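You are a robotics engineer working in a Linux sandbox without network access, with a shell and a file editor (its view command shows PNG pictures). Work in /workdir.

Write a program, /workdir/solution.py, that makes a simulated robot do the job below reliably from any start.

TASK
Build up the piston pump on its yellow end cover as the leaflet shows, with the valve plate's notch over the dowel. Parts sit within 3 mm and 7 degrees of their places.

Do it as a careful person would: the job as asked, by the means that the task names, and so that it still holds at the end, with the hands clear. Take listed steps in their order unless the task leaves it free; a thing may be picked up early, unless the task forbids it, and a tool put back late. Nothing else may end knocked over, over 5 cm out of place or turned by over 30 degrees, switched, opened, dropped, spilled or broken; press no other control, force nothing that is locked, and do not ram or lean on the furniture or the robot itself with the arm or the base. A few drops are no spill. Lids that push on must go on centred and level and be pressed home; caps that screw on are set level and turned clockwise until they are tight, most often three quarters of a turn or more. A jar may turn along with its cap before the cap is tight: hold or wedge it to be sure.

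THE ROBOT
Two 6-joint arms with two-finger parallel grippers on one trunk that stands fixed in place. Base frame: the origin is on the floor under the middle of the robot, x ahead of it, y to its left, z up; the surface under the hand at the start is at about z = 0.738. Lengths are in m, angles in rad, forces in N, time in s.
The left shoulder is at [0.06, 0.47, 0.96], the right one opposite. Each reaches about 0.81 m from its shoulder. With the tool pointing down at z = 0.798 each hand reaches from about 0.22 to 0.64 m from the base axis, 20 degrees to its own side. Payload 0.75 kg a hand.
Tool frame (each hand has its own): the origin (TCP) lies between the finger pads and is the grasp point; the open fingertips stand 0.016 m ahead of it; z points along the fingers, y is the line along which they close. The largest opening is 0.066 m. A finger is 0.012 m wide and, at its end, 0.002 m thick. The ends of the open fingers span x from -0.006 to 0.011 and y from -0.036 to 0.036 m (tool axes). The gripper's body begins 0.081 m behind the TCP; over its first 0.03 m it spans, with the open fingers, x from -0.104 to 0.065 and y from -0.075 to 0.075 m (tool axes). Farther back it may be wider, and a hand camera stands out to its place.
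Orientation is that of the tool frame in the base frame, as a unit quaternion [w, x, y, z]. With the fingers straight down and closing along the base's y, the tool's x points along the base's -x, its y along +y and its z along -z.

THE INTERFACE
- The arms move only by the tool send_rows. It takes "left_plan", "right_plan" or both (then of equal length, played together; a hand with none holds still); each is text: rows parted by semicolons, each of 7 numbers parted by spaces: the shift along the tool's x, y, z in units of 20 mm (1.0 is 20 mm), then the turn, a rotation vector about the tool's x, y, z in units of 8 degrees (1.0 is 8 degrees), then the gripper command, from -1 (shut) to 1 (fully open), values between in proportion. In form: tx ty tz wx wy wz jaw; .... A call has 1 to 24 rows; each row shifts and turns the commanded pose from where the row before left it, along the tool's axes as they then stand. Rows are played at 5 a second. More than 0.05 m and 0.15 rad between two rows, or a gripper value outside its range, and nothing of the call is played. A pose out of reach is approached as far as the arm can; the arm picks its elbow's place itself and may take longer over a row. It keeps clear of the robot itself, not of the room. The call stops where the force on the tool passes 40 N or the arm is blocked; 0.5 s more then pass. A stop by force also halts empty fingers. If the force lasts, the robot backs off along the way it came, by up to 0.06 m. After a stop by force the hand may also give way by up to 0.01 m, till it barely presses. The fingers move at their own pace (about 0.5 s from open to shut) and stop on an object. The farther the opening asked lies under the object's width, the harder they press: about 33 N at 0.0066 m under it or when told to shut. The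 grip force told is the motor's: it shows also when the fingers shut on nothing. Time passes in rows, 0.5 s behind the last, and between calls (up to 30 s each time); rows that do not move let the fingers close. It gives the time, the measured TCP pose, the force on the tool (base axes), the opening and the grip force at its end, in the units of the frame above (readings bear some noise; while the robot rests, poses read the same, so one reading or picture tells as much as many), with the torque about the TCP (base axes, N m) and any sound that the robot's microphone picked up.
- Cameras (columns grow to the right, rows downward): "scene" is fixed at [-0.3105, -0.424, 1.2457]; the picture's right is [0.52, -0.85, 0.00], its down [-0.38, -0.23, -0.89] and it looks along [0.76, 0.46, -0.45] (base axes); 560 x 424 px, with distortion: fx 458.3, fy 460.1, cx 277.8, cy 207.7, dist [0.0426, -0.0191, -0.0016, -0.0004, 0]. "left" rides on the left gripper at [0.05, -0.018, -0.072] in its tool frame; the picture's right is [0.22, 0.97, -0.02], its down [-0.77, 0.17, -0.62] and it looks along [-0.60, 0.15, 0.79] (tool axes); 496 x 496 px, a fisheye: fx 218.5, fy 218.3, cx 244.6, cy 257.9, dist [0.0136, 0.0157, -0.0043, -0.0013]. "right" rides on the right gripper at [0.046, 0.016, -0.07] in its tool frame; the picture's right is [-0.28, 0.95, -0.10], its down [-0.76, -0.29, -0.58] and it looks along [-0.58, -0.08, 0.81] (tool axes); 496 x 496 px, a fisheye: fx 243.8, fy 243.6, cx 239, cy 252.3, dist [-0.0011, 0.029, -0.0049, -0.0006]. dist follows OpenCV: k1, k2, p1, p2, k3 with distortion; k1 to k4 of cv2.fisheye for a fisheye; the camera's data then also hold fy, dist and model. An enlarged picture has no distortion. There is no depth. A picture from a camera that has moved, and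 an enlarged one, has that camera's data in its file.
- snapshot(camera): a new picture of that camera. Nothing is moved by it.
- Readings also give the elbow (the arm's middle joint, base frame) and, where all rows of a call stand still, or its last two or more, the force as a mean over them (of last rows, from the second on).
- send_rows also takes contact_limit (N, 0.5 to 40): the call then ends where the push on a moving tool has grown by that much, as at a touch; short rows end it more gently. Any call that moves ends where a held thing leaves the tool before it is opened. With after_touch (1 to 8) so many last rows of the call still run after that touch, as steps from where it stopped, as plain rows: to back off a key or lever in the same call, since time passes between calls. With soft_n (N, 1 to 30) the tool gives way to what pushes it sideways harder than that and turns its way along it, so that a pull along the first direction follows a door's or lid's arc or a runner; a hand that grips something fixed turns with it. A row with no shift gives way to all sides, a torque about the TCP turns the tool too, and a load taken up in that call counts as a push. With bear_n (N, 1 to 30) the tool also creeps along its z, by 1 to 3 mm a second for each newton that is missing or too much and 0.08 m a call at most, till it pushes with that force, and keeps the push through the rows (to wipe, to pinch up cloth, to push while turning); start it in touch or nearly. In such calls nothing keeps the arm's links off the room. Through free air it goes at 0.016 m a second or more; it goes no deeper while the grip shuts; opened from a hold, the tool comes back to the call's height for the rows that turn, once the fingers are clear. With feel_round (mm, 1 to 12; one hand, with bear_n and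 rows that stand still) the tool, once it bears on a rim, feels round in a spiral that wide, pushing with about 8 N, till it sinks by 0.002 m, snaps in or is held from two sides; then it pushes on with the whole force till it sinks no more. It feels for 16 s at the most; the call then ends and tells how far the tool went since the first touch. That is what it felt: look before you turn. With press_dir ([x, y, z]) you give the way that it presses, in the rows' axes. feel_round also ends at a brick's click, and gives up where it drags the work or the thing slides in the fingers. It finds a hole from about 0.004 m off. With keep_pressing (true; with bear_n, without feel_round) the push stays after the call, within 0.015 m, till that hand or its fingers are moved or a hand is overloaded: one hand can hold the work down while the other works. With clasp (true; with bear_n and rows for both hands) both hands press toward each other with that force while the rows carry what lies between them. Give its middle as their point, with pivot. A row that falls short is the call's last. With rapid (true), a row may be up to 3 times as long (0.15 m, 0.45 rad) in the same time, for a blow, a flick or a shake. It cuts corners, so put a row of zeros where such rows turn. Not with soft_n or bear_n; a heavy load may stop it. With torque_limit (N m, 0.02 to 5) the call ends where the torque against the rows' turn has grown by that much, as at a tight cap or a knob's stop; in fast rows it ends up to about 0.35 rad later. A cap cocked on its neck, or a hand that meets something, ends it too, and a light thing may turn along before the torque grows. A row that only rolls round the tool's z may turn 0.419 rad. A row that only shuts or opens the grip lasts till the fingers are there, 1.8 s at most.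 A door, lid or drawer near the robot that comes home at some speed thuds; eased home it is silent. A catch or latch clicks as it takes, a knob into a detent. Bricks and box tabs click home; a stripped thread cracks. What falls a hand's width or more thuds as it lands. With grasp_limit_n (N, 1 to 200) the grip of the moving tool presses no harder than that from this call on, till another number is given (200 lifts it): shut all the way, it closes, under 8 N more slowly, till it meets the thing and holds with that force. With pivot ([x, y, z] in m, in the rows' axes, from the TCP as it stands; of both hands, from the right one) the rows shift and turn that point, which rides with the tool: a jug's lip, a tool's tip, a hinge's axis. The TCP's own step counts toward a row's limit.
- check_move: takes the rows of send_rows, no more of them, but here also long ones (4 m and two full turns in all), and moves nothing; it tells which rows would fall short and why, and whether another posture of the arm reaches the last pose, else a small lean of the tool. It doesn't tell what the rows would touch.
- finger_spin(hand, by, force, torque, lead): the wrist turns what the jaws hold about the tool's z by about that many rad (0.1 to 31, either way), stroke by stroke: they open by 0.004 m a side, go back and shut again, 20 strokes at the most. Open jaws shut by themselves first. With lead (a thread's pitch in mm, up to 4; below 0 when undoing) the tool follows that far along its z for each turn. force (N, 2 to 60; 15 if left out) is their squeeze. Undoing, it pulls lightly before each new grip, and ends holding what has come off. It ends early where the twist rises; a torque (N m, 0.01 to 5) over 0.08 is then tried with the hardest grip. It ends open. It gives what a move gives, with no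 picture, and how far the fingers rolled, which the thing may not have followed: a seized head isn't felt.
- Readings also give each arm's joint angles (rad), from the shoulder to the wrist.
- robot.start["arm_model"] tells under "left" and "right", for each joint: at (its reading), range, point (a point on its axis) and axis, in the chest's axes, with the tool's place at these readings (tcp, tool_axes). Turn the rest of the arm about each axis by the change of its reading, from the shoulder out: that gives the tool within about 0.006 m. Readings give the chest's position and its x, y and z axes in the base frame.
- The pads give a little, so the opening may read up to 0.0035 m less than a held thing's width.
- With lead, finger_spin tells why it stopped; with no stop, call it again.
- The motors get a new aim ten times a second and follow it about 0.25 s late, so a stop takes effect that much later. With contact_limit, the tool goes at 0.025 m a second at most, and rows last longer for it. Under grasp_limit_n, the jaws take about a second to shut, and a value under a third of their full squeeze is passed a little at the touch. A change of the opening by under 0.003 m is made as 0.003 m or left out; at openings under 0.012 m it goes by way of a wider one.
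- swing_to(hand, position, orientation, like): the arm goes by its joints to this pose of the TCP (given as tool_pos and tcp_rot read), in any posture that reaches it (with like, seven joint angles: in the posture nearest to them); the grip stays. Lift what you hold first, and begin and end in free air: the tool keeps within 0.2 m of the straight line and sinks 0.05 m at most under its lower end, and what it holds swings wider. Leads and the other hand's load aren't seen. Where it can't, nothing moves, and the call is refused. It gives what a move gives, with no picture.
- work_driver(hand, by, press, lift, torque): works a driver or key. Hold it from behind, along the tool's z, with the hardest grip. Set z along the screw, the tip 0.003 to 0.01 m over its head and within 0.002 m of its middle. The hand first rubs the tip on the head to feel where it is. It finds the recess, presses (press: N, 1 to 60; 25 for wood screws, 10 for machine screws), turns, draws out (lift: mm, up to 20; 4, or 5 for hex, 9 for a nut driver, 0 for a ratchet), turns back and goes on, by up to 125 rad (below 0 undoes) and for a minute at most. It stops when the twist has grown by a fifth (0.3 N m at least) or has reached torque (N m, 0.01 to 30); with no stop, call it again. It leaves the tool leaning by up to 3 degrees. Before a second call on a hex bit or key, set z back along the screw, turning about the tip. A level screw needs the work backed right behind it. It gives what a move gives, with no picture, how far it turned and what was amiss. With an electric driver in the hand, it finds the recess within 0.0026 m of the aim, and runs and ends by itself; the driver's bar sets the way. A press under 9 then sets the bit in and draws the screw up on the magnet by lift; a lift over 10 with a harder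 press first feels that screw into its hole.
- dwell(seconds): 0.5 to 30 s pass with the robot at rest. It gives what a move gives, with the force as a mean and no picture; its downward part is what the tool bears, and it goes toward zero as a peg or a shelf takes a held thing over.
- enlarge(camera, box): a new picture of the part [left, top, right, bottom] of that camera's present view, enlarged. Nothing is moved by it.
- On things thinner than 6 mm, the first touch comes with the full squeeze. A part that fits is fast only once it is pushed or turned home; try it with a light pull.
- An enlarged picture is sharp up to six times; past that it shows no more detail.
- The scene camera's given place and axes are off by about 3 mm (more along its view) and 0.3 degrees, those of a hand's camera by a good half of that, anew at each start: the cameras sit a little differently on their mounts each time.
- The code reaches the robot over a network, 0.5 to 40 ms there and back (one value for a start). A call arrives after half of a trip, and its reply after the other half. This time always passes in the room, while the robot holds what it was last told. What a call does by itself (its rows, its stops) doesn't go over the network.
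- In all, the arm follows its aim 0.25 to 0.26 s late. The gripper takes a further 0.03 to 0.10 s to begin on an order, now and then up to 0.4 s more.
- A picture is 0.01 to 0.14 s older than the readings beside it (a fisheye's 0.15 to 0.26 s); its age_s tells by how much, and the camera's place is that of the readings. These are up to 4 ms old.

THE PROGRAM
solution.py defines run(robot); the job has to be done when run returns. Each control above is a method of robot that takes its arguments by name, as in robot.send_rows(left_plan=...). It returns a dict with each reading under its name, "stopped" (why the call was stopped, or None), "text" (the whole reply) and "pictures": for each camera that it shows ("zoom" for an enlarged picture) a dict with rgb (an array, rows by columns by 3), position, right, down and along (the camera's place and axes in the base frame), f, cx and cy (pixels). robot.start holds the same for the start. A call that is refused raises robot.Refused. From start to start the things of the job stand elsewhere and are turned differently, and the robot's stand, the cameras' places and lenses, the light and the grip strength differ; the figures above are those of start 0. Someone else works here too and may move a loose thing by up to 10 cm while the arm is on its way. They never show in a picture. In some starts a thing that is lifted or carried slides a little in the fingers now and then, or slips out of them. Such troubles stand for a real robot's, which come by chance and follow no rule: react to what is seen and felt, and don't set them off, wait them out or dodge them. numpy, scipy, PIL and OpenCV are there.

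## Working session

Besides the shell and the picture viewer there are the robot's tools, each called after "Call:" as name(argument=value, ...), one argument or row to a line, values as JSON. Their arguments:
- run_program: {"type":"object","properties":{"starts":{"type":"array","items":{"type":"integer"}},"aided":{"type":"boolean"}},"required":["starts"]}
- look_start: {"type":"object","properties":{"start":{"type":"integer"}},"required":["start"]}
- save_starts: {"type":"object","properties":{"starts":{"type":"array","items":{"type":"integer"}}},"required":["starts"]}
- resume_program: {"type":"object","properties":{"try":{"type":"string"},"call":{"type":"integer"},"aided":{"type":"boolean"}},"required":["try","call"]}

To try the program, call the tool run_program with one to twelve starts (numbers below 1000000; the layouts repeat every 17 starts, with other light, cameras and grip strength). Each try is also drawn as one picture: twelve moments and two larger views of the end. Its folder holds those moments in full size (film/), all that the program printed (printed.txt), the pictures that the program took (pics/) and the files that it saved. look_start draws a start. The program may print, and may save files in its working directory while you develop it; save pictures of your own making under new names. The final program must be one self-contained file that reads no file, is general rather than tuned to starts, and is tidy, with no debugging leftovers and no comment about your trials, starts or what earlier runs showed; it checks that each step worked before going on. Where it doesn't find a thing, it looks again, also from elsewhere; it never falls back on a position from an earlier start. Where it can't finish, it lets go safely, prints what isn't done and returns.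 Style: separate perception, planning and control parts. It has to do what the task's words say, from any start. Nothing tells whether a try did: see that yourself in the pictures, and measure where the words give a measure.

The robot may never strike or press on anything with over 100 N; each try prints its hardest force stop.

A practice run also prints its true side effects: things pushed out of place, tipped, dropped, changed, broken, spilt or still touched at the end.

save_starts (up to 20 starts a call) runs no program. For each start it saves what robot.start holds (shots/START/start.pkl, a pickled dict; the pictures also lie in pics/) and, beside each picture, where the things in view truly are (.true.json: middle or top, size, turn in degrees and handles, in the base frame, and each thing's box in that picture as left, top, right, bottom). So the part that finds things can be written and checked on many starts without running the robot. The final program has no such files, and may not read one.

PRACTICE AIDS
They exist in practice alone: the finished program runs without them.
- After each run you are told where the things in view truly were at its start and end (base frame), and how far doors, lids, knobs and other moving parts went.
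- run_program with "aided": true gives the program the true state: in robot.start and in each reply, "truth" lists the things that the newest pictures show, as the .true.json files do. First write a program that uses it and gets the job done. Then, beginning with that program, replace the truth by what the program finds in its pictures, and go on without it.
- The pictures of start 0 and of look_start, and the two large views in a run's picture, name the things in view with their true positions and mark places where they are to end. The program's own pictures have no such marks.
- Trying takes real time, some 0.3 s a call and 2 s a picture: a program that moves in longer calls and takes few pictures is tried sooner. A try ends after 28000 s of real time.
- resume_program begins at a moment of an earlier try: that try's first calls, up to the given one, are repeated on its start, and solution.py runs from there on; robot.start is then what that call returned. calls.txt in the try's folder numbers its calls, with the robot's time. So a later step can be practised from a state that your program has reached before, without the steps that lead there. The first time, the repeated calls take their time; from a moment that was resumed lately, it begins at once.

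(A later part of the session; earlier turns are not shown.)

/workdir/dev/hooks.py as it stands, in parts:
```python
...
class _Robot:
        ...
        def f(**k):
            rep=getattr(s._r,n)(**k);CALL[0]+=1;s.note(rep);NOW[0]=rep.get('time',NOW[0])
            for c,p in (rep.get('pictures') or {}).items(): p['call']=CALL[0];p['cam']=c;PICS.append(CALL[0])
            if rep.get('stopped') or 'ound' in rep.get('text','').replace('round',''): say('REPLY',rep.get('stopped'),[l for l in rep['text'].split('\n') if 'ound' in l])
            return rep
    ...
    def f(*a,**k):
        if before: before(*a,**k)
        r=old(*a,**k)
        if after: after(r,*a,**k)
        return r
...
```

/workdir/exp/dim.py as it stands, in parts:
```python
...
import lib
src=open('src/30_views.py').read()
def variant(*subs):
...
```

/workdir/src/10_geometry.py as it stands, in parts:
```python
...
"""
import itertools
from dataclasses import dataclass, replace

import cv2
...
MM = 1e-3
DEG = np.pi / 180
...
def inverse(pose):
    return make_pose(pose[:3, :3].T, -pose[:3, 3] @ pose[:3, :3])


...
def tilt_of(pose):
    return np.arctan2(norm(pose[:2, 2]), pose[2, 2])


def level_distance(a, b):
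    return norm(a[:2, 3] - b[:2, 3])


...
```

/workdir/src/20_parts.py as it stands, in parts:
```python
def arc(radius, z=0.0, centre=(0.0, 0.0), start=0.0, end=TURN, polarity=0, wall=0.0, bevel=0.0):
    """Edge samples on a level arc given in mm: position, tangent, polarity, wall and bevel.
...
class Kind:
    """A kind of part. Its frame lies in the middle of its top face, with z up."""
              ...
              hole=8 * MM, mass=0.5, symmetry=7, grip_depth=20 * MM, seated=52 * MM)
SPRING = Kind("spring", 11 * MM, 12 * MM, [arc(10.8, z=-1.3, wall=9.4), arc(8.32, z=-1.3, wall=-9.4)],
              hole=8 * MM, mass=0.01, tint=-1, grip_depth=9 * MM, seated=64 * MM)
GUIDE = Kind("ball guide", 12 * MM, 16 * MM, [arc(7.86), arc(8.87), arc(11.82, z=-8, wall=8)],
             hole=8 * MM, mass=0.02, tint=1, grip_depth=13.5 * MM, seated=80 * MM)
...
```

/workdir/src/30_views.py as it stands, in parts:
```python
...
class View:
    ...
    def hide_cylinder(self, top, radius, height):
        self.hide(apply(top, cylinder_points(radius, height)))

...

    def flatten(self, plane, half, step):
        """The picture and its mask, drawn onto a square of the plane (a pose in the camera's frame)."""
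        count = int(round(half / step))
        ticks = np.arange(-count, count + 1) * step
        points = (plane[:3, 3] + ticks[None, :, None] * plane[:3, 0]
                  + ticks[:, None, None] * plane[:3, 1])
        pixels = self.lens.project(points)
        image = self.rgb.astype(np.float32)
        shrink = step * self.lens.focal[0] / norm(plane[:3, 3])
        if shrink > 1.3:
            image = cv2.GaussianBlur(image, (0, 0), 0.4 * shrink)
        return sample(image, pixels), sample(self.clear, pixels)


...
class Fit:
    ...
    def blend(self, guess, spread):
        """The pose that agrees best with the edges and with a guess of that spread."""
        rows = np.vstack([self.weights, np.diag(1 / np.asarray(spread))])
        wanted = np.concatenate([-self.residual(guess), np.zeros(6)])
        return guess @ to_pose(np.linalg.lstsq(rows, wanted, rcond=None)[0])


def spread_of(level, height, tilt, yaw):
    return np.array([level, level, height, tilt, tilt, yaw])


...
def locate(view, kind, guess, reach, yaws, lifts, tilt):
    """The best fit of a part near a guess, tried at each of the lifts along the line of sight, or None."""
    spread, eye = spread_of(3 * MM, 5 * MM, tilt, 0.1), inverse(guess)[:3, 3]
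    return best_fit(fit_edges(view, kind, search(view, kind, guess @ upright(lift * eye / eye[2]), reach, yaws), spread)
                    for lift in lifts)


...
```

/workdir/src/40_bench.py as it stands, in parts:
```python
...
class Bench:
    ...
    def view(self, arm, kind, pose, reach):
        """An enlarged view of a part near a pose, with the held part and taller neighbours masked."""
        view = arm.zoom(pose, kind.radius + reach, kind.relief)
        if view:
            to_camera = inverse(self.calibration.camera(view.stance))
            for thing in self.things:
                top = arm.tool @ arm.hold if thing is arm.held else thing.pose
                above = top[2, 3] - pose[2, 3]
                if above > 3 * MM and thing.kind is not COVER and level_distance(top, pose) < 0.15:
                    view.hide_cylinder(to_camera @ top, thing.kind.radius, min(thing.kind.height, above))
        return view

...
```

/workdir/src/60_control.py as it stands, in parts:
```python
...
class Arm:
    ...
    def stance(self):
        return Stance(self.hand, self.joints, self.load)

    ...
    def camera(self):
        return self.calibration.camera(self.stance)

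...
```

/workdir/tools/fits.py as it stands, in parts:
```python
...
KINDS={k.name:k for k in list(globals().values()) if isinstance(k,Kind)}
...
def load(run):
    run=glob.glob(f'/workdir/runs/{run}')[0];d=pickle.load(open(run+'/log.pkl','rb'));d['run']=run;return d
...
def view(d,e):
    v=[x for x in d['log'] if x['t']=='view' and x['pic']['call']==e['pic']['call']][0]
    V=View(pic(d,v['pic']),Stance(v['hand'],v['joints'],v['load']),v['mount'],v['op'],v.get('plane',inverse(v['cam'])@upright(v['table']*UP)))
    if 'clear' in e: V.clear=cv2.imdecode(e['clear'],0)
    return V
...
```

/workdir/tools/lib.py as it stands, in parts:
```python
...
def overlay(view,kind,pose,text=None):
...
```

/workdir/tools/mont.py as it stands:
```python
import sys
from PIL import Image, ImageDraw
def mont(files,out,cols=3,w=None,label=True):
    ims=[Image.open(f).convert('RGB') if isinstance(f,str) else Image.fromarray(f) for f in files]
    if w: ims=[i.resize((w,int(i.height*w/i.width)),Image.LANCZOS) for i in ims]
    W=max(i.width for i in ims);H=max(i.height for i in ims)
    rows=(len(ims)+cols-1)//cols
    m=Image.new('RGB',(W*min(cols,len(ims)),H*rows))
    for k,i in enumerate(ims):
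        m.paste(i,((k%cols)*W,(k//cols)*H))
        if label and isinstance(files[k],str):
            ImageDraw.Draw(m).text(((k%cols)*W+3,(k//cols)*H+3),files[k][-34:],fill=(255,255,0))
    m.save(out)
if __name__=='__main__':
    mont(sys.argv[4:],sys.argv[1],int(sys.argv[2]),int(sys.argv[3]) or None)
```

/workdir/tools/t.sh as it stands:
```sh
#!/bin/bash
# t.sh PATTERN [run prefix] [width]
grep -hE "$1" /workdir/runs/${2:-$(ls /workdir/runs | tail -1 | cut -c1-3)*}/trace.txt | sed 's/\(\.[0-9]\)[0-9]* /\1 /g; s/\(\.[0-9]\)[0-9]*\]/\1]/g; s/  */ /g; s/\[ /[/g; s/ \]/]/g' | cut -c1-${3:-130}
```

```bash
cd /workdir; for s in 0 7 8; do echo == $s; cat runs/043_start$s/printed.txt | head -12; tools/t.sh 'PICK|ENTER|SITS|TROUBLE|INSERT|RECOVER|ODD|END' 043_start$s 110 | awk '!/piston/ || /TROUBLE/' | head -50; done
```

```text
== 0
Trying again: the cylinder barrel stays 3 mm over its seat
Trying again: the retainer plate sits tight on its spigot
Trying again: the piston stays 22 mm over its seat
Trying again: the piston stays 24 mm over its seat
Trying again: the retainer plate cannot be made out on the pump
Trying again: the arm cannot go there
Trying again: the retainer plate cannot be made out on the pump
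Trying again: the retainer plate cannot be made out on the pump
Trying again: the retainer plate cannot be made out on the pump
Stopping, as the retainer plate cannot be made out on the pump. Not fitted: piston, piston, thrust plate.
 118 116/94 PICK valve plate [400.4 193.0 763.3] left lean 33 head 103 -> -39 cost 1.7 real 94 cpu 9
 165 176/144 ENTER True
 171 184/151 INSERT valve plate True
 179 191/156 SITS valve plate [2.8 -2. 1.4] -0.8
 179 191/156 PICK drive shaft [414.1 -390.1 870.7] right lean 27 head 48 -> 80 cost 0.0 real 156 cpu 11
 222 250/199 ENTER True
 228 257/206 INSERT drive shaft True
 237 266/212 SITS drive shaft [0.3 -0.0 -0.2] 0.0
 237 266/212 PICK cylinder barrel [669.1 179.8 782.0] left lean 44 head 3 -> -39 cost 3.0 real 212 cpu 12
 278 323/256 ENTER True
 290 344/279 INSERT cylinder barrel True
 299 351/285 SITS cylinder barrel [-0.9 1.0 2.7] -0.7
 304 353/288 SITS cylinder barrel [-1.1 0.9 2.8] -0.8
 304 353/288 TROUBLE the cylinder barrel stays 3 mm over its seat
 304 353/288 RECOVER
 308 360/293 PICK cylinder barrel [456.1 -73.6 825.1] right lean 27 head 29 -> 30 cost 0.0 real 293 cpu 14
 351 422/359 ENTER True
 361 440/382 INSERT cylinder barrel True
 370 447/389 SITS cylinder barrel [-1.4 0.3 1.3] -0.6
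 370 447/389 PICK spring [501.4 262.9 758.4] left lean 39 head 10 -> -39 cost 2.3 real 389 cpu 16
 404 484/426 ENTER True
 411 497/455 INSERT spring True
 422 505/465 SITS spring [-1.3 1.0 3.3] 0.0
 422 505/466 PICK ball guide [596.3 376.2 753.3] left lean 39 head 45 -> -39 cost 1.7 real 466 cpu 17
 460 548/507 ENTER True
 470 562/542 INSERT ball guide True
 480 570/551 SITS ball guide [-0.6 1.0 2.3] -0.0
 480 570/551 PICK retainer plate [379.0 107.2 760.1] right lean 33 head 72 -> 80 cost 0.9 real 551 cpu 18
 505 618/613 TROUBLE the retainer plate sits tight on its spigot
 506 620/615 RECOVER
 511 632/625 PICK retainer plate [378.8 107.0 759.6] right lean 33 head 72 -> 80 cost 1.1 real 625 cpu 20
 556 690/685 ENTER True
 557 692/689 INSERT retainer plate True
 566 697/696 SITS retainer plate [-0.5 -0.0 -0.0] 0.2
 626 778/917 ENTER True
 741 893/1384 ENTER True
 841 990/1719 ENTER True
 942 1092/2051 ENTER True
1066 1222/2497 ENTER True
1221 1338/2953 TROUBLE the piston stays 22 mm over its seat
1221 1338/2953 RECOVER
1399 1489/3403 TROUBLE the piston stays 24 mm over its seat
1399 1489/3403 RECOVER
1463 1588/3581 ENTER True
1524 1642/3783 TROUBLE the retainer plate cannot be made out on the pump
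1524 1642/3783 RECOVER
1541 1680/3804 TROUBLE the arm cannot go there
1541 1680/3804 RECOVER
1556 1708/3822 TROUBLE the retainer plate cannot be made out on the pump
1556 1708/3822 RECOVER
== 7
Trying again: the pump is not where it was
Trying again: the fingers do not get round the spring
Stopping, as the spring is out of reach. Not fitted: spring, ball guide, retainer plate, piston, piston, piston, piston, piston, piston, piston, thrust plate.
 131 127/109 PICK valve plate [441.5 85.7 768.9] left lean 27 head -122 -> 81 cost 1.7 real 109 cpu 14
 167 183/148 PICK valve plate [330.8 97.0 749.8] right lean 33 head 98 -> 66 cost 2.6 real 148 cpu 15
 206 234/187 ENTER True
 206 234/187 INSERT valve plate True
 213 241/192 SITS valve plate [0.3 0.1 -0.0] 0.2
 213 241/193 PICK drive shaft [515.1 -384.7 876.6] right lean 27 head 26 -> 56 cost 0.0 real 193 cpu 17
 258 294/229 ENTER True
 262 300/234 INSERT drive shaft True
 271 309/239 SITS drive shaft [-0.0 0.2 -0.6] 0.0
 271 309/239 PICK cylinder barrel [576.5 103.9 795.7] left lean 49 head -62 -> -76 cost 3.6 real 239 cpu 18
 299 357/277 TROUBLE the pump is not where it was
 299 357/277 RECOVER
 322 394/306 PICK cylinder barrel [328.5 98.4 786.0] right lean 33 head 51 -> 16 cost 0.3 real 306 cpu 20
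 361 440/347 ENTER True
 373 464/377 INSERT cylinder barrel True
 381 471/384 SITS cylinder barrel [0.1 0.3 -0.1] -0.1
 381 471/384 PICK spring [337.2 -57.7 754.6] right lean 27 head 91 -> 66 cost 2.2 real 384 cpu 22
 391 486/394 ODD spring [336.2 -58.3 745.9] tilt 0.3
 399 495/400 TROUBLE the fingers do not get round the spring
 399 495/400 RECOVER
 405 508/419 TROUBLE the spring is out of reach
 406 522/426 END real 426 cpu 33
== 8
Trying again: the retainer plate does not go in
Trying again: stopped in row 8 (left hand): the held thing left the tool; the commanded pose is now the measured one
The pump is built up.
 157 171/134 PICK valve plate [312.0 69.8 761.8] left lean 39 head -168 -> -30 cost 2.4 real 134 cpu 10
 201 231/179 ENTER True
 201 231/179 INSERT valve plate True
 209 238/184 SITS valve plate [0.4 -0.1 0.0] 0.0
 209 238/185 PICK drive shaft [704.6 -259.1 869.3] right lean 39 head 33 -> 57 cost 0.4 real 185 cpu 12
 246 291/221 ENTER True
 249 296/225 INSERT drive shaft True
 258 304/232 SITS drive shaft [0.4 0.2 -0.4] 0.0
 258 304/232 PICK cylinder barrel [290.7 353.8 779.1] left lean 44 head -118 -> -60 cost 2.8 real 232 cpu 13
 299 361/272 ENTER True
 311 382/295 INSERT cylinder barrel True
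 320 389/300 SITS cylinder barrel [-0.1 -0.5 -1.0] -0.5
 320 389/301 PICK spring [331.5 129.7 757.8] right lean 39 head 91 -> 57 cost 2.0 real 301 cpu 14
 358 442/340 ENTER True
 364 452/354 INSERT spring True
 374 460/360 SITS spring [0.4 -0.3 -0.4] 0.0
 374 460/361 PICK ball guide [578.9 195.7 751.4] left lean 39 head 7 -> -30 cost 2.1 real 361 cpu 15
 412 508/402 ENTER True
 423 525/436 INSERT ball guide True
 433 533/444 SITS ball guide [-0.2 0.2 -0.8] 0.0
 433 533/444 PICK retainer plate [275.8 149.4 759.9] right lean 39 head 91 -> 67 cost 1.0 real 444 cpu 17
 489 606/532 ENTER False
 493 613/546 INSERT retainer plate False
 517 637/588 ENTER False
 521 644/599 INSERT retainer plate False
 521 644/599 TROUBLE the retainer plate does not go in
 521 644/599 RECOVER
 544 681/633 PICK retainer plate [371.5 -58.1 754.9] right lean 33 head 113 -> 57 cost 0.4 real 633 cpu 19
 591 736/690 ENTER True
 599 746/717 INSERT retainer plate True
 607 751/723 SITS retainer plate [-0.9 -0.9 0.3] 0.1
 660 829/851 ENTER True
 757 930/1269 ENTER True
 863 1036/1737 ENTER True
 954 1129/2221 ENTER True
1043 1218/2571 ENTER True
1135 1310/2885 ENTER True
1222 1398/3251 ENTER True
1268 1442/3425 TROUBLE stopped in row 8 (left hand): the held thing left the tool; the commanded pose is now t
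1268 1442/3425 RECOVER
1289 1480/3457 PICK thrust plate [240.5 230.1 764.7] left lean 44 head -118 -> -60 cost 2.3 real 3457 cpu 36
1349 1554/3519 ENTER True
1355 1563/3538 INSERT thrust plate True
1364 1570/3545 SITS thrust plate [0.3 -0.6 -0.9] -0.0
1366 1579/3551 END real 3551 cpu 37
```

```bash
cd /workdir; grep -l feel_round runs/*/calls.txt | head; tools/t.sh . 043_start0 110 | awk '$1>=150 && $1<=172' | cut -d' ' -f1,3-
```

```text
 156/128 step [-0.3 -0.6 1.3] [-0.1 -0.1 -0.0] f 1.4
 157/129 step [0.5 -0.2 1.1] [-0.1 -0.0 -0.1] f 1.4
 158/129 step [0.6 -0.0 0.7] [-0.1 -0.1 0.] f 0.7
 158/129 APPROACH [0.6 -0.0 0.7]
 159/130 step [0.9 -0.5 -1.3] [-0.0 -0.3 0.0] f 1.6
 160/131 step [2. -2.7 3.9] [-0.3 0.3 -0.] f 1.2
 162/132 step [1.9 -2.6 4.0] [-0.4 0.5 0.0] f 2.3
 163/133 step [2.0 -2.7 2.9] [-0.4 0.5 0.0] f 1.5
 165/134 step [2.0 -2.7 4.4] [-0.4 0.5 0.0] f 1.8
 166/136 step [2.1 -2.8 5.9] [-0.4 0.6 0.1] f 2.0
 168/137 step [2.6 -2.8 4.9] [-0.5 0.9 0.1] f 3.8
 169/138 step [2.6 -2.8 2.2] [-0.5 0.9 0.0] f 2.4
 170/139 step [2.8 -2.9 3.2] [-0.5 1.1 0.1] f 4.1
 172/140 step [2.8 -3.0 4.7] [-0.5 1.1 0.1] f 4.3
 173/141 step [2.8 -2.9 4.7] [-0.5 1.1 0.1] f 3.6
 175/143 step [2.8 -2.9 4.7] [-0.5 1.1 0.1] f 3.7
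 176/144 step [2.8 -2.9 4.7] [-0.5 1.1 0.1] f 3.3
 176/144 LOWER 1.5 f 0.7 -> 3.3
 176/144 ENTER True
 178/145 step [2.0 -2.1 2.0] [-0.4 0.7 -0.0] f 2.9
 179/146 step [2.0 -2.1 3.5] [-0.4 0.7 -0.0] f 1.9
 180/147 step [2. -2.1 5.] [-0.4 0.7 -0.0] f 3.3
 182/148 step [2. -2.1 5.] [-0.4 0.7 -0.0] f 4.8
 183/149 step [2. -2.1 5.] [-0.4 0.7 -0.0] f 4.7
 184/151 step [2.3 -2.2 4.8] [-0.5 1.1 0.1] f 9.3
 184/151 LOWER 1.6 f 3.3 -> 9.3
 184/151 INSERT valve plate True
 185/152 open 66.0 -> 65.7
```

```bash
cd /workdir; tools/t.sh . 043_start8 110 | awk '$1>=470 && $1<=518' | grep -v ' fit' | cut -d' ' -f1,3-
```

```text
 583/494 step [2.2 -1.2 0.2] [-0.5 0.1 0.4] f 1.5
 584/495 step [0.6 0.8 1.3] [-0.6 0.2 0.3] f 1.9
 585/496 step [0.8 0.7 0.5] [-0.6 0.3 0.5] f 1.6
 587/497 step [-0.1 1.8 -0.4] [-0.1 0.0 -0.1] f -3.4
 588/499 step [-0.5 -0.7 0.5] [-0.3 0.7 -0.1] f -1.6
 589/500 step [-0.5 1.6 0.0] [-0.0 0.0 -0.4] f -0.7
 590/501 step [0.6 -1.0 -0.1] [0.2 -0.0 -0.5] f 0.7
 591/502 step [0.6 -0.7 1.9] [0.3 0.0 -0.5] f 1.4
 592/503 step [0.9 -0.4 -0.1] [0.2 0.0 -0.6] f 0.5
 593/505 step [-0.5 0.5 0.2] [0.2 0.1 -0.5] f -4.2
 594/506 step [-0.5 -0.6 1.0] [-0.1 0.4 -0.1] f -2.3
 595/507 step [-0.3 -0.2 0.5] [-0.2 -0.0 -0.1] f 0.1
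 596/508 step [0.1 -0.0 -0.4] [-0.1 -0.2 -0.0] f 1.0
 597/509 step [0.4 -0.0 -0.1] [-0.2 -0.2 -0.0] f 0.8
 597/509 APPROACH [0.4 -0.0 0.8]
 598/510 step [0.6 0.5 1.1] [-0.1 -0.2 0.1] f 0.1
 600/514 step [2.7 2.1 4.1] [-0.5 1. 0.0] f 7.0
 601/519 step [2.7 2.2 5.5] [-0.5 1.0 0.0] f 5.3
 603/523 step [2.9 2.7 6.8] [-0.6 1.3 0.0] f 8.5
 603/523 LOWER 5.4 f 0.8 -> 8.5
 604/527 step [-1. 0.3 -3.1] [0.1 -0.4 -0.1] f -3.9
 606/532 step [-1.1 0.6 -4.7] [0.2 -0.4 -0.1] f -4.3
 606/532 ENTER False
 608/536 step [0.5 0.0 -2.4] [-0.2 0.2 0.0] f -5.1
 610/541 step [0.7 0.0 -2.2] [-0.1 0. 0.0] f -5.0
 612/545 step [0.4 2.3 1.2] [-0.1 0.4 -0.2] f -4.0
 613/546 follow [550.7 -31.7 897.9] [-0.6 2.3 3.4]
 613/546 INSERT retainer plate False
 614/548 follow [523.6 -94.4 902.1] [1.1 0.4 0.0]
 615/550 HELD retainer plate True [0.2 -2.0 0.3] [-0.0 -0.0 0.0] tilt 2.0 M 0.10
 615/551 rec drive shaft [554.0 -23.6 875.2] -57.8 dz -0.1
 615/551 rec cylinder barrel [553.2 -25.5 819.1] -58.9 dz -0.2
 617/553 follow [549.9 -32.9 897.8] [-1.3 -0.0 -0.2]
 618/555 HELD retainer plate True [-0.1 -0.2 -0.3] [0.0 -0.0 -0.0] tilt 0.4 M 0.06
 619/556 step [-0.9 0.1 0.0] [0.0 -0.5 -0.1] f 0.6
 620/557 step [0.3 0.7 1.2] [-0.4 0.3 -0.2] f 1.3
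 622/559 step [0.0 0.8 -1.1] [-0.3 0.3 -0.3] f 0.5
 622/559 step [-0.2 0.3 -0.1] [-0.2 0.1 -0.2] f 0.7
 623/560 step [-0.3 0.5 0.1] [-0.2 -0. -0.2] f 1.0
 624/561 step [0.0 0.7 1.9] [-0.2 0.1 -0.2] f 1.9
 625/562 step [-0.5 0.1 -1.6] [-0.0 -0.2 -0.0] f 0.6
 625/562 APPROACH [-0.5 0.1 -0.6]
 627/565 step [0.0 0.9 3.0] [-0.1 0.0 -0.0] f 2.8
 628/568 step [0.3 1.1 4.0] [-0.2 0.0 -0.0] f 3.8
 629/571 step [0.9 1.5 5.4] [-0.2 0.1 -0.0] f 4.1
 631/575 step [1.8 2.5 5.9] [-0.5 1.1 -0.2] f 9.0
 632/577 step [1.7 2.3 3.6] [-0.5 1.0 -0.3] f 7.1
 634/581 step [1.6 2.2 5.0] [-0.5 1.1 -0.3] f 8.4
 634/581 LOWER 4.1 f 0.6 -> 8.4
 635/584 step [-0.8 -0.5 -3.6] [0.2 -0.6 -0.0] f -4.0
 637/588 step [-1.1 -0.4 -5.6] [0.2 -0.4 -0.0] f -5.1
 637/588 ENTER False
 639/592 step [0.5 0.2 -2.9] [-0.0 0.1 -0.0] f -4.7
```

```bash
cd /workdir; cat tools/fits.py tools/sub.py tools/ck.py; cat src/35_calibration.py | sed -n 1,114p | grep -n -E "def |class " 
```

```text
from lib import *
from PIL import Image
KINDS={k.name:k for k in list(globals().values()) if isinstance(k,Kind)}
KINDS.update({'rotor%d'%i:k for i,k in enumerate(ROTORS)})
def load(run):
    run=glob.glob(f'/workdir/runs/{run}')[0];d=pickle.load(open(run+'/log.pkl','rb'));d['run']=run;return d
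def pic(d,p):
    if 'files' not in d:
        F=sorted((f for f in glob.glob(d['run']+'/pics/*.png') if '/000_' not in f),key=lambda f:int(f.split('/')[-1].split('_')[0]))
        C=d.get('piccalls') or [x['pic']['call'] for x in d['log'] if x['t']=='view'];d['files']=dict(zip(C[::-1],F[::-1]))
    return dict(p,rgb=np.array(Image.open(d['files'][p['call']]).convert('RGB')))
def view(d,e):
    v=[x for x in d['log'] if x['t']=='view' and x['pic']['call']==e['pic']['call']][0]
    V=View(pic(d,v['pic']),Stance(v['hand'],v['joints'],v['load']),v['mount'],v['op'],v.get('plane',inverse(v['cam'])@upright(v['table']*UP)))
    if 'clear' in e: V.clear=cv2.imdecode(e['clear'],0)
    return V
if __name__=='__main__':
    ims=[]
    for run in sys.argv[1].split(','):
        d=load(run);sel=sys.argv[2]
        for e in d['log']:
            if e['t']=='fit' and eval(sel,dict(c=e['pic']['call'],q=e['q'] or 0,k=e['kind'],tilt=e['tilt']/DEG)):
                ims.append(overlay(view(d,e),KINDS[e['kind']],e['pose'],'%s %d %s %.2f'%(run.split('start')[-1],e['pic']['call'],e['kind'],e['q'] or 0)))
    print(len(ims));mont(ims[:20],'/workdir/v/a.png',4 if len(ims)<=12 else 5,400 if len(ims)<=12 else 330)
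def sub(f,a,b,n=1):
    f=f if '/' in f else '/workdir/src/'+f
    s=open(f).read();assert a in s,(f,a);open(f,'w').write(s.replace(a,b) if n==0 else s.replace(a,b,n))
from tools.lib import *
import tools.lib as _l
class _U(pickle.Unpickler):
    def persistent_load(s,n): return getattr(_l,n,None)
def ck(run,call=None):
    fs=sorted(glob.glob(f'/workdir/runs/{run}/ck_*.pkl'),key=lambda f:int(f.split('_')[-1][:-4]))
    return _U(open(fs[-1] if call is None else fs[0] if call==0 else f'/workdir/runs/{run}/ck_{call}.pkl','rb')).load()
8:class Landmark:
15:    def pose(self):
19:class Calibration:
31:    def __init__(self, mounts):
38:    def base(self, hand):
42:    def mount(self, hand):
45:    def _joint_errors(self, hand, joints, load):
49:    def tool(self, stance):
54:    def camera(self, stance):
57:    def joints(self, hand, tool, load=0.0):
62:    def add(self, fit, landmark):
72:    def _camera_jacobian(self, stance, camera):
78:    def _improve(self):
87:        def include(columns, jacobian, residual):
```

```bash
cd /workdir/tools; cat lib.py; python3 fits.py 043_start7,043_start0,043_start8 'k=="spring" and q>0.45'
```

```text
import os; os.environ.setdefault('OMP_NUM_THREADS','1'); os.environ.setdefault('OPENBLAS_NUM_THREADS','1')
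import glob,sys,pickle,time
sys.path.insert(0,'/workdir/tools')
from mont import mont
for _f in sorted(glob.glob('/workdir/src/[0-8]*.py')): exec(compile(open(_f).read(),_f,'exec'))
np.set_printoptions(precision=2,suppress=True,linewidth=200)
def overlay(view,kind,pose,text=None):
    im=view.rgb.copy();c=view.clear
    im[(cv2.dilate(c,None)-c)>0]=(0,255,255)
    if pose is not None:
        for u in view.lens.project(apply(pose,kind.edges[:,:3])):
            if abs(u).max()<3000: cv2.circle(im,(int(round(u[0]*16)),int(round(u[1]*16))),14,(255,0,255),-1,cv2.LINE_AA,4)
    if text: cv2.putText(im,text,(4,20),0,.65,(0,0,0),4);cv2.putText(im,text,(4,20),0,.65,(255,255,0),2)
    return im
17
```

View /workdir/v/a.png

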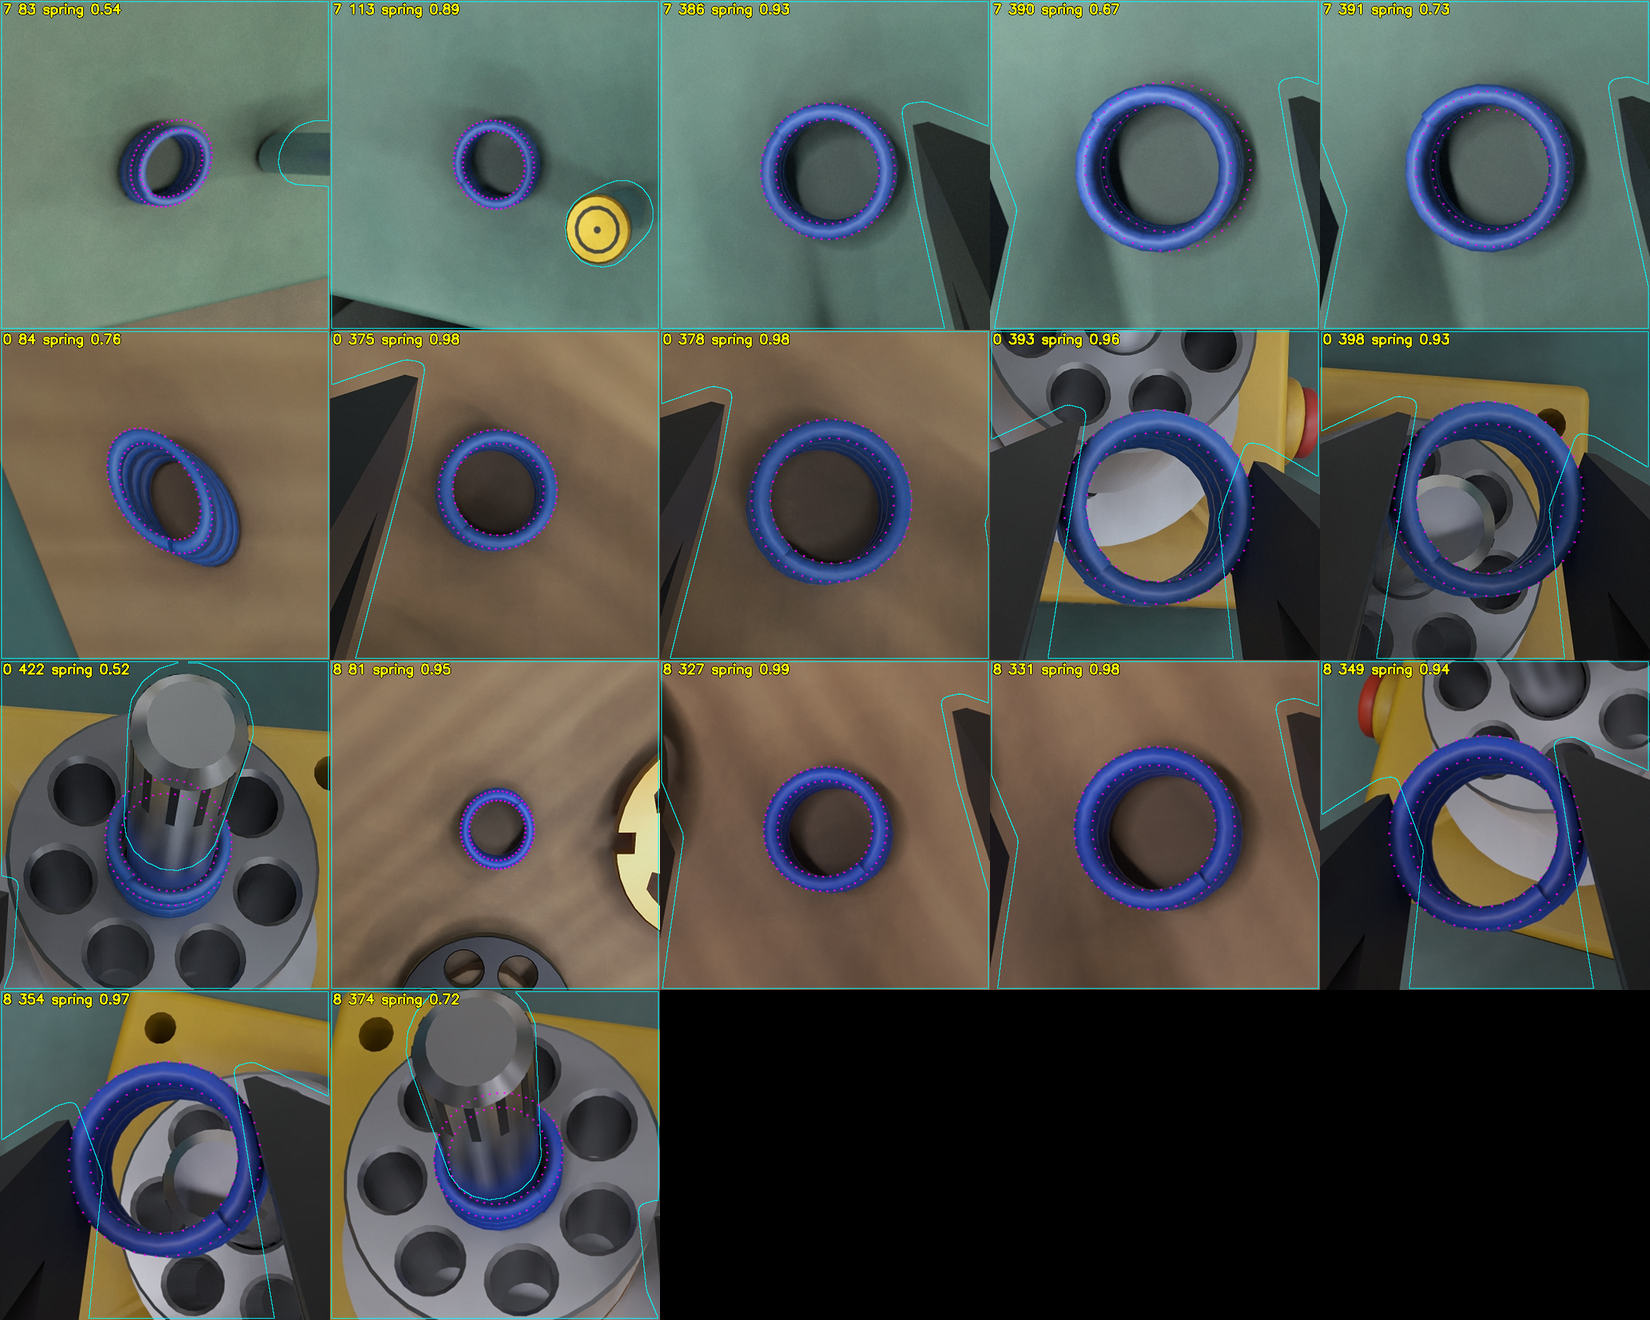

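```bash
cd /workdir; python3 - <<'E'
from tools.sub import sub
sub('20_parts.py','''SPRING = Kind("spring", 11 * MM, 12 * MM, [arc(10.8, z=-1.3, wall=9.4), arc(8.32, z=-1.3, wall=-9.4)],
''','''SPRING = Kind("spring", 11 * MM, 12 * MM,
              [arc(10.8, z=-1.3, polarity=1, wall=9.4), arc(8.32, z=-1.3, polarity=-1, wall=-9.4)],
''')
sub('30_views.py','''    def flatten(self''','''    def keep_blueness(self):
        """Leaves only how blue each pixel is, in which shadows and highlights have no edges."""
        _, green, blue = cv2.split(cv2.GaussianBlur(self.rgb.astype(np.float32), (0, 0), 0.7) + 15)
        self.rgb = cv2.merge([100 * np.log(blue / green)] * 3)

    def flatten(self''')
sub('30_views.py','''    spread, eye = spread_of(3 * MM, 5 * MM, tilt, 0.1), inverse(guess)[:3, 3]
''','''    spread, eye = spread_of(3 * MM, 5 * MM, tilt, 0.1), inverse(guess)[:3, 3]
    if kind is SPRING:
        view.keep_blueness()
''')
E
cat > tools/sp.py <<'E'
from fits import *
ims=[];rows=[]
for run in sorted(glob.glob('/workdir/runs/04[03]_*')):
    d=load(run.split('/')[-1]);out=[]
    for e in d['log']:
        if e['t']=='fit' and e['kind']=='spring':
            V=view(d,e);f=locate(V,SPRING,e['guess'],e['reach'],e['yaws'],e['lifts'],e['tilt'])
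            q=f.quality if f else 0;q0=e['q'] or 0
            if max(q,q0)>.4:
                dd=(e['cam']@f.pose-e['cam']@e['pose'])[:3,3]/MM if f and q0 else np.zeros(3)
                dz=(e['cam']@f.pose-e['cam']@e['guess'])[2,3]/MM if f else 0
                out.append('%.2f>%.2f(%.0f|%.0f)'%(q0,q,dd[2],dz))
                if q<.75 or abs(dd[2])>3: ims.append(overlay(view(d,e),SPRING,f and f.pose,'%s %d %.2f'%(run[-9:],e['pic']['call'],q)))
    print(run[-9:],*out)
print(len(ims));mont(ims[:24],'/workdir/v/a.png',6,270)
E
cd tools; python3 sp.py
```

```text
40_start0 0.74>0.84(3|-11)
0_start11 0.57>0.67(-2|-2) 0.44>0.52(-20|-21) 0.86>0.83(1|-7) 0.97>0.97(2|-0) 0.97>1.00(1|1) 0.98>1.00(1|2) 0.98>1.00(1|1) 0.93>0.61(1|-1)
0_start12 0.58>0.64(1|7) 0.81>0.81(3|6) 0.97>0.98(1|-1) 1.00>1.00(1|0) 0.96>0.98(1|1) 0.93>0.96(0|1) 0.63>0.54(-3|-1)
0_start14 0.84>0.80(3|5) 0.87>0.96(1|1) 0.87>0.85(1|1) 0.91>0.85(1|1) 0.85>0.86(1|1) 0.84>0.48(1|-1)
0_start15 0.80>0.91(3|-5)
0_start16 0.58>0.58(4|-1) 0.89>0.90(4|-21) 0.93>0.91(2|-2) 0.98>1.00(1|-0) 0.94>0.98(1|0) 0.96>1.00(1|1) 0.79>0.48(1|-1)
40_start3 0.71>0.83(5|-5) 0.84>0.95(1|1) 0.94>0.88(1|1) 0.94>0.84(1|0) 0.90>0.84(0|1) 0.83>0.55(1|-0)
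40_start5 0.70>0.63(5|-3) 0.98>0.97(1|0) 0.95>0.90(1|0) 0.89>0.95(0|0) 0.87>0.83(-0|0) 0.88>0.90(1|-1)
40_start6 0.90>0.92(2|3)
40_start7 0.53>0.84(6|-5) 0.86>0.93(3|-3)
40_start8 0.95>0.98(3|-13) 0.98>0.95(2|-2) 1.00>1.00(1|0) 0.94>0.98(1|1) 1.00>0.98(1|1) 0.82>0.74(1|-1)
40_start9 0.60>0.95(1|-4) 0.78>0.86(3|-8) 0.91>0.98(1|-0) 1.00>1.00(1|1) 0.93>1.00(1|1) 0.98>1.00(1|1) 0.88>0.68(1|-1)
43_start0 0.76>0.85(1|-12) 0.98>1.00(0|0) 0.98>0.98(0|0) 0.96>0.97(-0|-0) 0.93>0.98(0|0) 0.43>0.81(-0|4) 0.52>0.87(0|-3)
43_start7 0.54>0.84(-23|-7) 0.89>0.87(0|-3) 0.93>0.99(-0|0) 0.67>0.97(-1|-0) 0.73>0.96(9|-0)
43_start8 0.95>0.97(0|-13) 0.99>0.97(0|-2) 0.98>0.95(0|-1) 0.94>0.98(-0|-0) 0.97>1.00(-0|0) 0.72>0.73(-0|-1)
23
```

View /workdir/v/a.png

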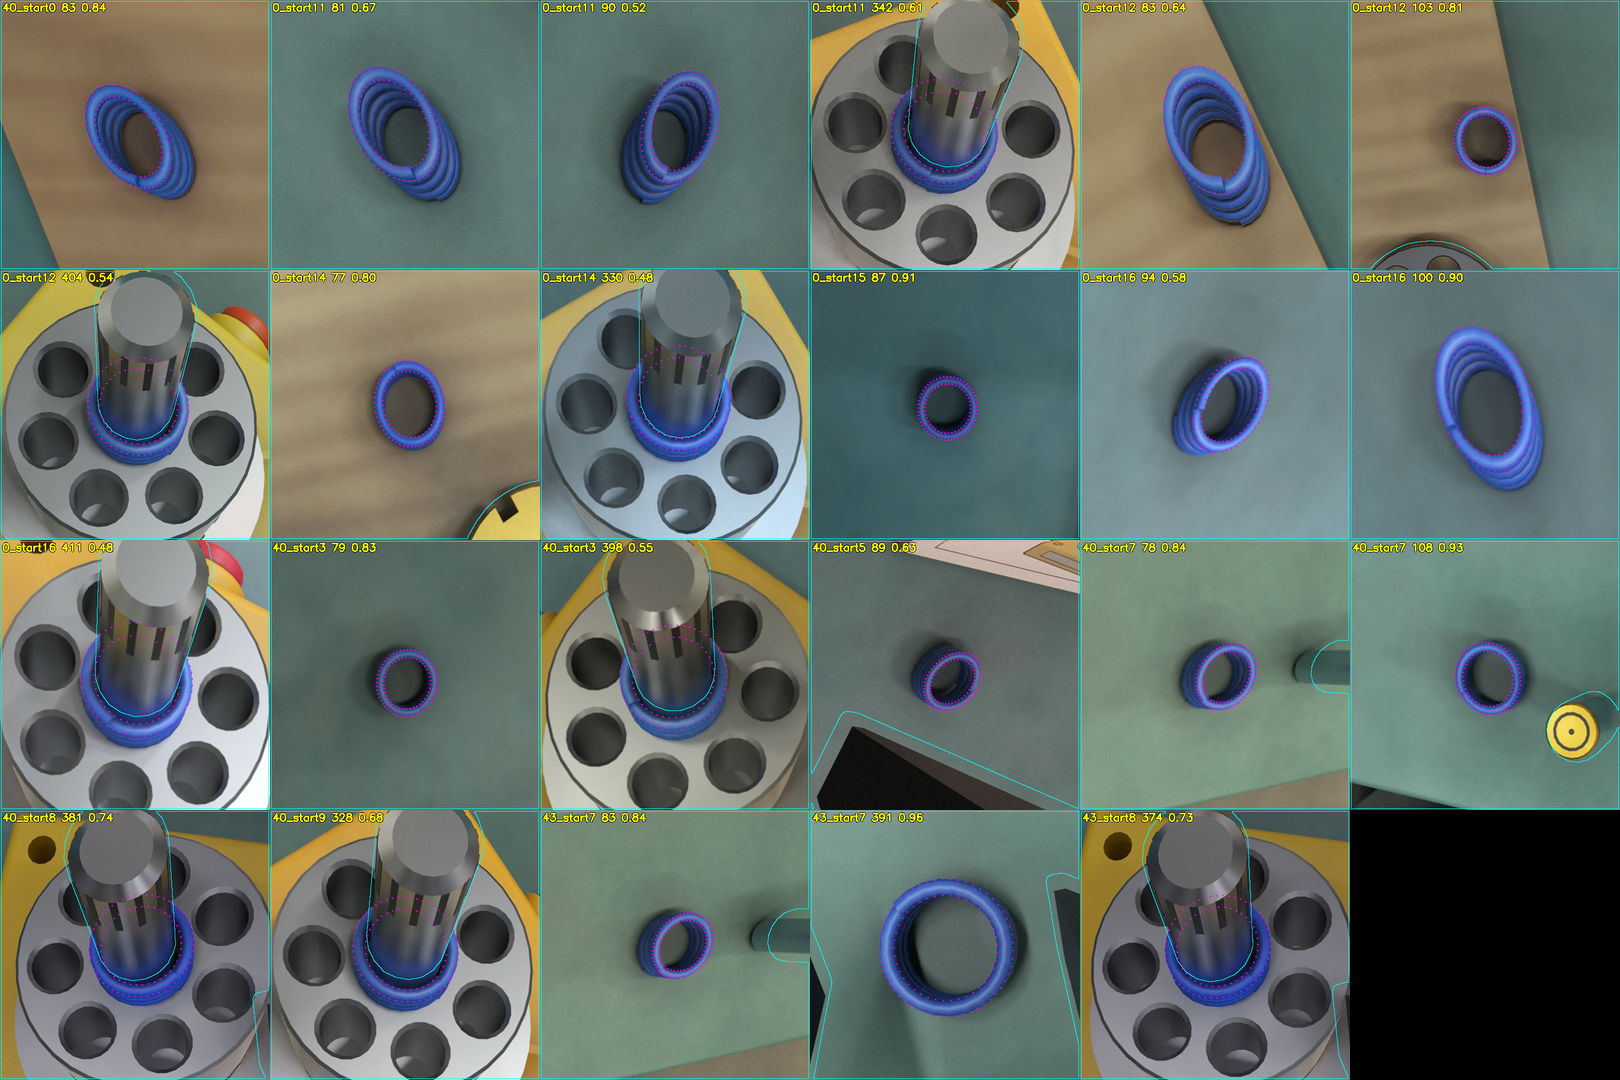

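```bash
cd /workdir; python3 - <<'E'
from tools.sub import sub
sub('30_views.py','''    def keep_blueness(self):
        """Leaves only how blue each pixel is, in which shadows and highlights have no edges."""
        _, green, blue = cv2.split(cv2.GaussianBlur(self.rgb.astype(np.float32), (0, 0), 0.7) + 15)
        self.rgb = cv2.merge([100 * np.log(blue / green)] * 3)
''','''    def blueness(self):
        """A view of how blue each pixel is, in which shadows and highlights have no edges."""
        _, green, blue = cv2.split(cv2.GaussianBlur(self.rgb.astype(np.float32), (0, 0), 0.7) + 15)
        view = copy(self)
        view.rgb = cv2.merge([100 * np.log(blue / green)] * 3)
        return view
''')
sub('30_views.py','''    if kind is SPRING:
        view.keep_blueness()
''','''    view = view.blueness() if kind is SPRING else view
''')
sub('10_geometry.py','import itertools\n','import itertools\nfrom copy import copy\n')
sub('40_bench.py','''            to_camera = inverse(self.calibration.camera(view.stance))
''','''            to_camera = inverse(self.calibration.camera(view.stance))
            mirrored = 1.5 * MM if kind is SPRING else 0.0
''')
sub('40_bench.py','''view.hide_cylinder(to_camera @ top, thing.kind.radius, min(thing.kind.height, above))''',
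'''view.hide_cylinder(to_camera @ top, thing.kind.radius + mirrored, min(thing.kind.height, above))''')
E
cat > tools/rt.py <<'E'
from fits import *
for run in ('043_start0','043_start8'):
    d=load(run);out=[]
    for e in d['log']:
        if e['t']=='fit' and e['kind'].startswith('rotor'):
            V=view(d,e);k=KINDS[e['kind']];f=locate(V,k,e['guess'],e['reach'],e['yaws'],e['lifts'],4*DEG)
            if f is None: out.append('%d%s None'%(e['pic']['call'],V.stance.hand[0]));continue
            P=e['cam']@f.blend(e['guess'],spread_of(.05,.5*MM,2*DEG,.5))
            f0=locate(V,k,e['guess'],e['reach'],e['yaws'],e['lifts'],.5*DEG)
            P0=e['cam']@f0.blend(e['guess'],spread_of(.05,.3*MM,.15*DEG,.5))
            out.append('%d%s %.2f>%.2f t%.1f z%.1f d%.1f;'%(e['pic']['call'],V.stance.hand[0],e['q'] or 0,f.quality,tilt_of(P)/DEG,(P-e['cam']@e['guess'])[2,3]/MM,level_distance(P,P0)/MM))
    print(run,*out[::2 if run[-1]=='8' else 1])
E
cd tools; python3 rt.py
```

```text
043_start0 574l 0.98>0.98 t0.5 z0.5 d0.1; 603r 0.92>0.94 t3.0 z-0.1 d0.2; 607r 0.93>0.90 t4.1 z-0.6 d0.6; 688r 0.95>0.95 t1.7 z0.0 d0.1; 697l 0.95>0.94 t0.8 z0.5 d0.0; 725r 0.97>0.95 t1.0 z0.3 d0.1; 729r 0.97>0.98 t0.7 z-0.3 d0.1; 785r 0.96>0.96 t0.3 z0.4 d0.1; 792l 0.92>0.93 t0.3 z0.2 d0.0; 798l 0.90>0.90 t0.8 z0.7 d0.1; 823r 0.94>0.95 t2.8 z1.6 d0.1; 827r 0.97>0.96 t3.3 z0.6 d0.2; 882r 0.95>0.95 t0.7 z0.9 d0.1; 889l 0.96>0.96 t0.6 z0.3 d0.1; 895l 0.86>0.86 t0.1 z0.1 d0.0; 921r 0.89>0.91 t1.4 z0.5 d0.0; 926r 0.96>0.95 t1.0 z-0.5 d0.1; 986r 0.89>0.87 t1.0 z0.7 d0.1; 993l 0.94>0.95 t0.7 z0.7 d0.1; 999l 0.90>0.91 t1.1 z0.2 d0.1; 1030r 0.97>0.97 t0.5 z-0.2 d0.0; 1034r 0.99>0.99 t2.8 z-0.3 d0.2; 1122r 0.85>0.83 t1.6 z1.5 d0.3; 1152r 0.94>0.94 t0.9 z1.1 d0.2; 1184r 0.93>0.93 t1.1 z0.0 d0.1; 1216r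 0.88>0.87 t1.4 z-0.2 d0.0; 1236l 0.85>0.86 t1.4 z0.3 d0.1; 1264r 0.91>0.92 t0.8 z0.7 d0.1; 1295r 0.92>0.91 t0.5 z0.7 d0.1; 1327r 0.87>0.89 t0.5 z0.3 d0.1; 1345r 0.84>0.87 t0.9 z0.1 d0.1; 1378r 0.88>0.89 t0.6 z0.5 d0.1; 1395r 0.88>0.87 t1.7 z0.3 d0.2; 1415l 0.94>0.93 t0.7 z0.7 d0.1; 1448r 0.80>0.82 t5.2 z1.7 d0.2; 1452r 0.92>1.00 t5.8 z1.4 d0.1; 1511r 0.61>0.62 t1.8 z1.5 d0.3; 1518l 0.69>0.70 t1.2 z-0.4 d0.0; 1524l 0.26>0.26 t2.6 z-0.7 d0.5; 1556l 0.28>0.29 t4.9 z-1.5 d0.7; 1570l 0.32>0.30 t4.0 z-1.7 d0.1; 1582l 0.27>0.29 t4.7 z-1.2 d0.8; 1597l 0.27>0.31 t4.8 z-2.2 d1.2;
043_start8 615l 0.99>0.99 t0.5 z-0.1 d0.0; 647r 0.99>0.99 t1.5 z0.6 d0.2; 700l 0.94>0.94 t0.8 z-0.2 d0.1; 731r 0.98>0.98 t1.0 z-0.0 d0.1; 802l 0.89>0.92 t0.6 z-0.1 d0.1; 834r 0.96>0.97 t1.8 z0.6 d0.0; 897r 0.96>0.97 t1.4 z0.0 d0.1; 910l 0.88>0.90 t0.7 z0.2 d0.1; 941r 0.89>0.84 t1.7 z0.8 d0.2; 994l 0.86>0.88 t1.5 z-0.3 d0.1; 1027r 0.97>0.97 t1.1 z0.7 d0.1; 1076r 0.97>0.97 t1.3 z-0.4 d0.1; 1089l 0.93>0.93 t0.6 z-0.0 d0.0; 1121r 0.88>0.92 t2.5 z0.5 d0.1; 1175l 0.93>0.93 t0.4 z-0.3 d0.0; 1207r 0.96>0.96 t0.8 z0.3 d0.1; 1255r 0.90>0.90 t0.4 z1.1 d0.1;
```

```bash
cd /workdir/tools; python3 fits.py 043_start0 'k.startswith("rotor") and c>1440' ; cd ..; tools/t.sh . 043_start0 120 | awk '$1>=1500 && $1<=1557' | grep -vE 'step' | cut -d' ' -f1,3-
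```

```text
9
1500 bear r 17.6 865.7 [0.1 0.0 3.6] 25.3
1501 bear r 19.7 865.7 [0.1 0.0 3.6] 27.2
1502 bear r 0.0 866.7 [-0.4 -0.1 1.] 0.1
1502 PRESS left 1.2 force 20.0 [-0.3 0.1 2.2]
1503 bear l 0.0 839.7 [0.3 -0.3 -0.1] 0.0
1504 open 66.0 -> 66.1
1505 follow [449.8 -101.5 911.7] [0.2 0.6 0.2]
1506 follow [433.1 -132.2 911.7] [-0.5 0.2 -1.5]
1507 follow [433.1 -132.2 903.2] [-1.0 -0.1 0.2]
1508 open 66.0 -> 65.7
1510 fit r end cover q0.8 [0. -0.2 0.2] [-0.0 -0.0 -0.0]
1510 rec end cover [454.9 -72.8 769.6] -120.9 dz 0.1
1511 fit r retainer plate q0.6 [0.8 -0.5 1.6] [-0.5 -0.6 -1.5]
1511 ROTOR right True [0.5 0.4 76.6] -43.0
1512 fit r piston q1.0 [0.3 0.4 -0.9] [-0.0 0.1 0.]
1512 SITS piston [0.2 -0.4 -1.1] 0.0
1512 CHECKPOINT ck piston
1513 follow [452.1 -61.9 842.1] [0.4 1.6 0.9]
1514 open 50.0 -> 56.6
1515 bear l 2.0 842.8 [-0.4 -0.2 -0.4] 4.0
1516 bear l 0.0 842.9 [-0.5 -0.0 -0.3] -3.0
1517 open 66.0 -> 66.1
1518 fit l retainer plate q0.6 [0.9 -1.1 -0.4] [0.6 0.3 0.0]
1518 ROTOR left True [-0.2 -0.7 76.6] -70.0
1519 follow [451.3 -63.2 842.1] [-0.6 2.0 -0.1]
1520 open 50.0 -> 56.6
1521 bear l 2.0 841.2 [-3.1 5.6 0.0] 2.9
1522 bear l 0.0 841.4 [-3.2 5.8 0.2] -5.3
1523 open 66.0 -> 66.1
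1524 fit l retainer plate q0.2 [-3.9 -5.8 -0.6] [-0.5 1.0 -0.1]
1524 ROTOR left False [-0.2 -0.7 76.6] -97.0
1524 TROUBLE the retainer plate cannot be made out on the pump
1524 RECOVER
1524 CHECKPOINT rk piston
1526 follow [398.6 -402.9 983.1] [0.3 -0.2 -0.5]
1526 open 66.0 -> 66.1
1527 follow [454.7 -52.8 882.1] [0.9 -1.7 2.1]
1528 follow [455.6 -54.6 914.3] [-0.1 -0.5 1.0]
1530 follow [396.6 400.1 979.2] [-5.7 -2.8 -10.8]
1531 follow [437. -63.0 923.8] [-2.3 2.1 5.6]
1531 open 66.0 -> 65.7
1534 fit r end cover q0.4 [-2.1 -5.5 -0.4] [0.0 0.0 -2.2]
1535 follow [398.6 -402.9 983.1] [-2.4 -0.6 -1.6]
1536 follow [420.3 -63.9 920.2] [-1.2 0.7 6.4]
1536 open 66.0 -> 66.1
1539 fit l end cover q0.9 [-1.6 -5.3 0.1] [0.2 0.0 -2.1]
1539 rec end cover [451.2 -68.6 769.5] -123.1 dz 0.3
1539 CHECKPOINT ck piston
1541 TROUBLE the arm cannot go there
1541 RECOVER
1541 CHECKPOINT rk piston
1542 follow [396.6 400.1 979.2] [-8.8 3.8 -3.6]
1543 follow [433.2 -59.0 923.8] [2.1 -0.3 -0.8]
1543 open 66.0 -> 65.7
1546 fit r end cover q0.4 [-0.3 -0.2 -0.4] [-0. 0.0 -0.0]
1547 follow [398.6 -402.9 983.1] [1.8 -0.5 -2.4]
1548 follow [416.6 -59.6 920.2] [-3.6 2.2 -3.2]
1548 open 66.0 -> 66.1
1551 fit l end cover q1.0 [-0.1 0.0 0.2] [0.0 -0.0 -0.0]
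1551 rec end cover [451.3 -68.5 769.5] -123.2 dz 0.2
1551 CHECKPOINT ck piston
1553 follow [457.3 -63.0 917.1] [3.5 1.1 -0.2]
1554 follow [457.3 -63.0 872.1] [2.6 2.2 -0.1]
1554 open 66.0 -> 66.1
1556 fit l retainer plate q0.2 [-2.5 -6.1 -3.6] [0.3 -0.0 -0.2]
1556 ROTOR left False [3.3 -5.0 76.8] -97.0
1556 TROUBLE the retainer plate cannot be made out on the pump
1556 RECOVER
1556 CHECKPOINT rk piston
1556 open 66.0 -> 66.1
1557 follow [460.1 -60.7 912.0] [1.0 -0.2 0.8]
```

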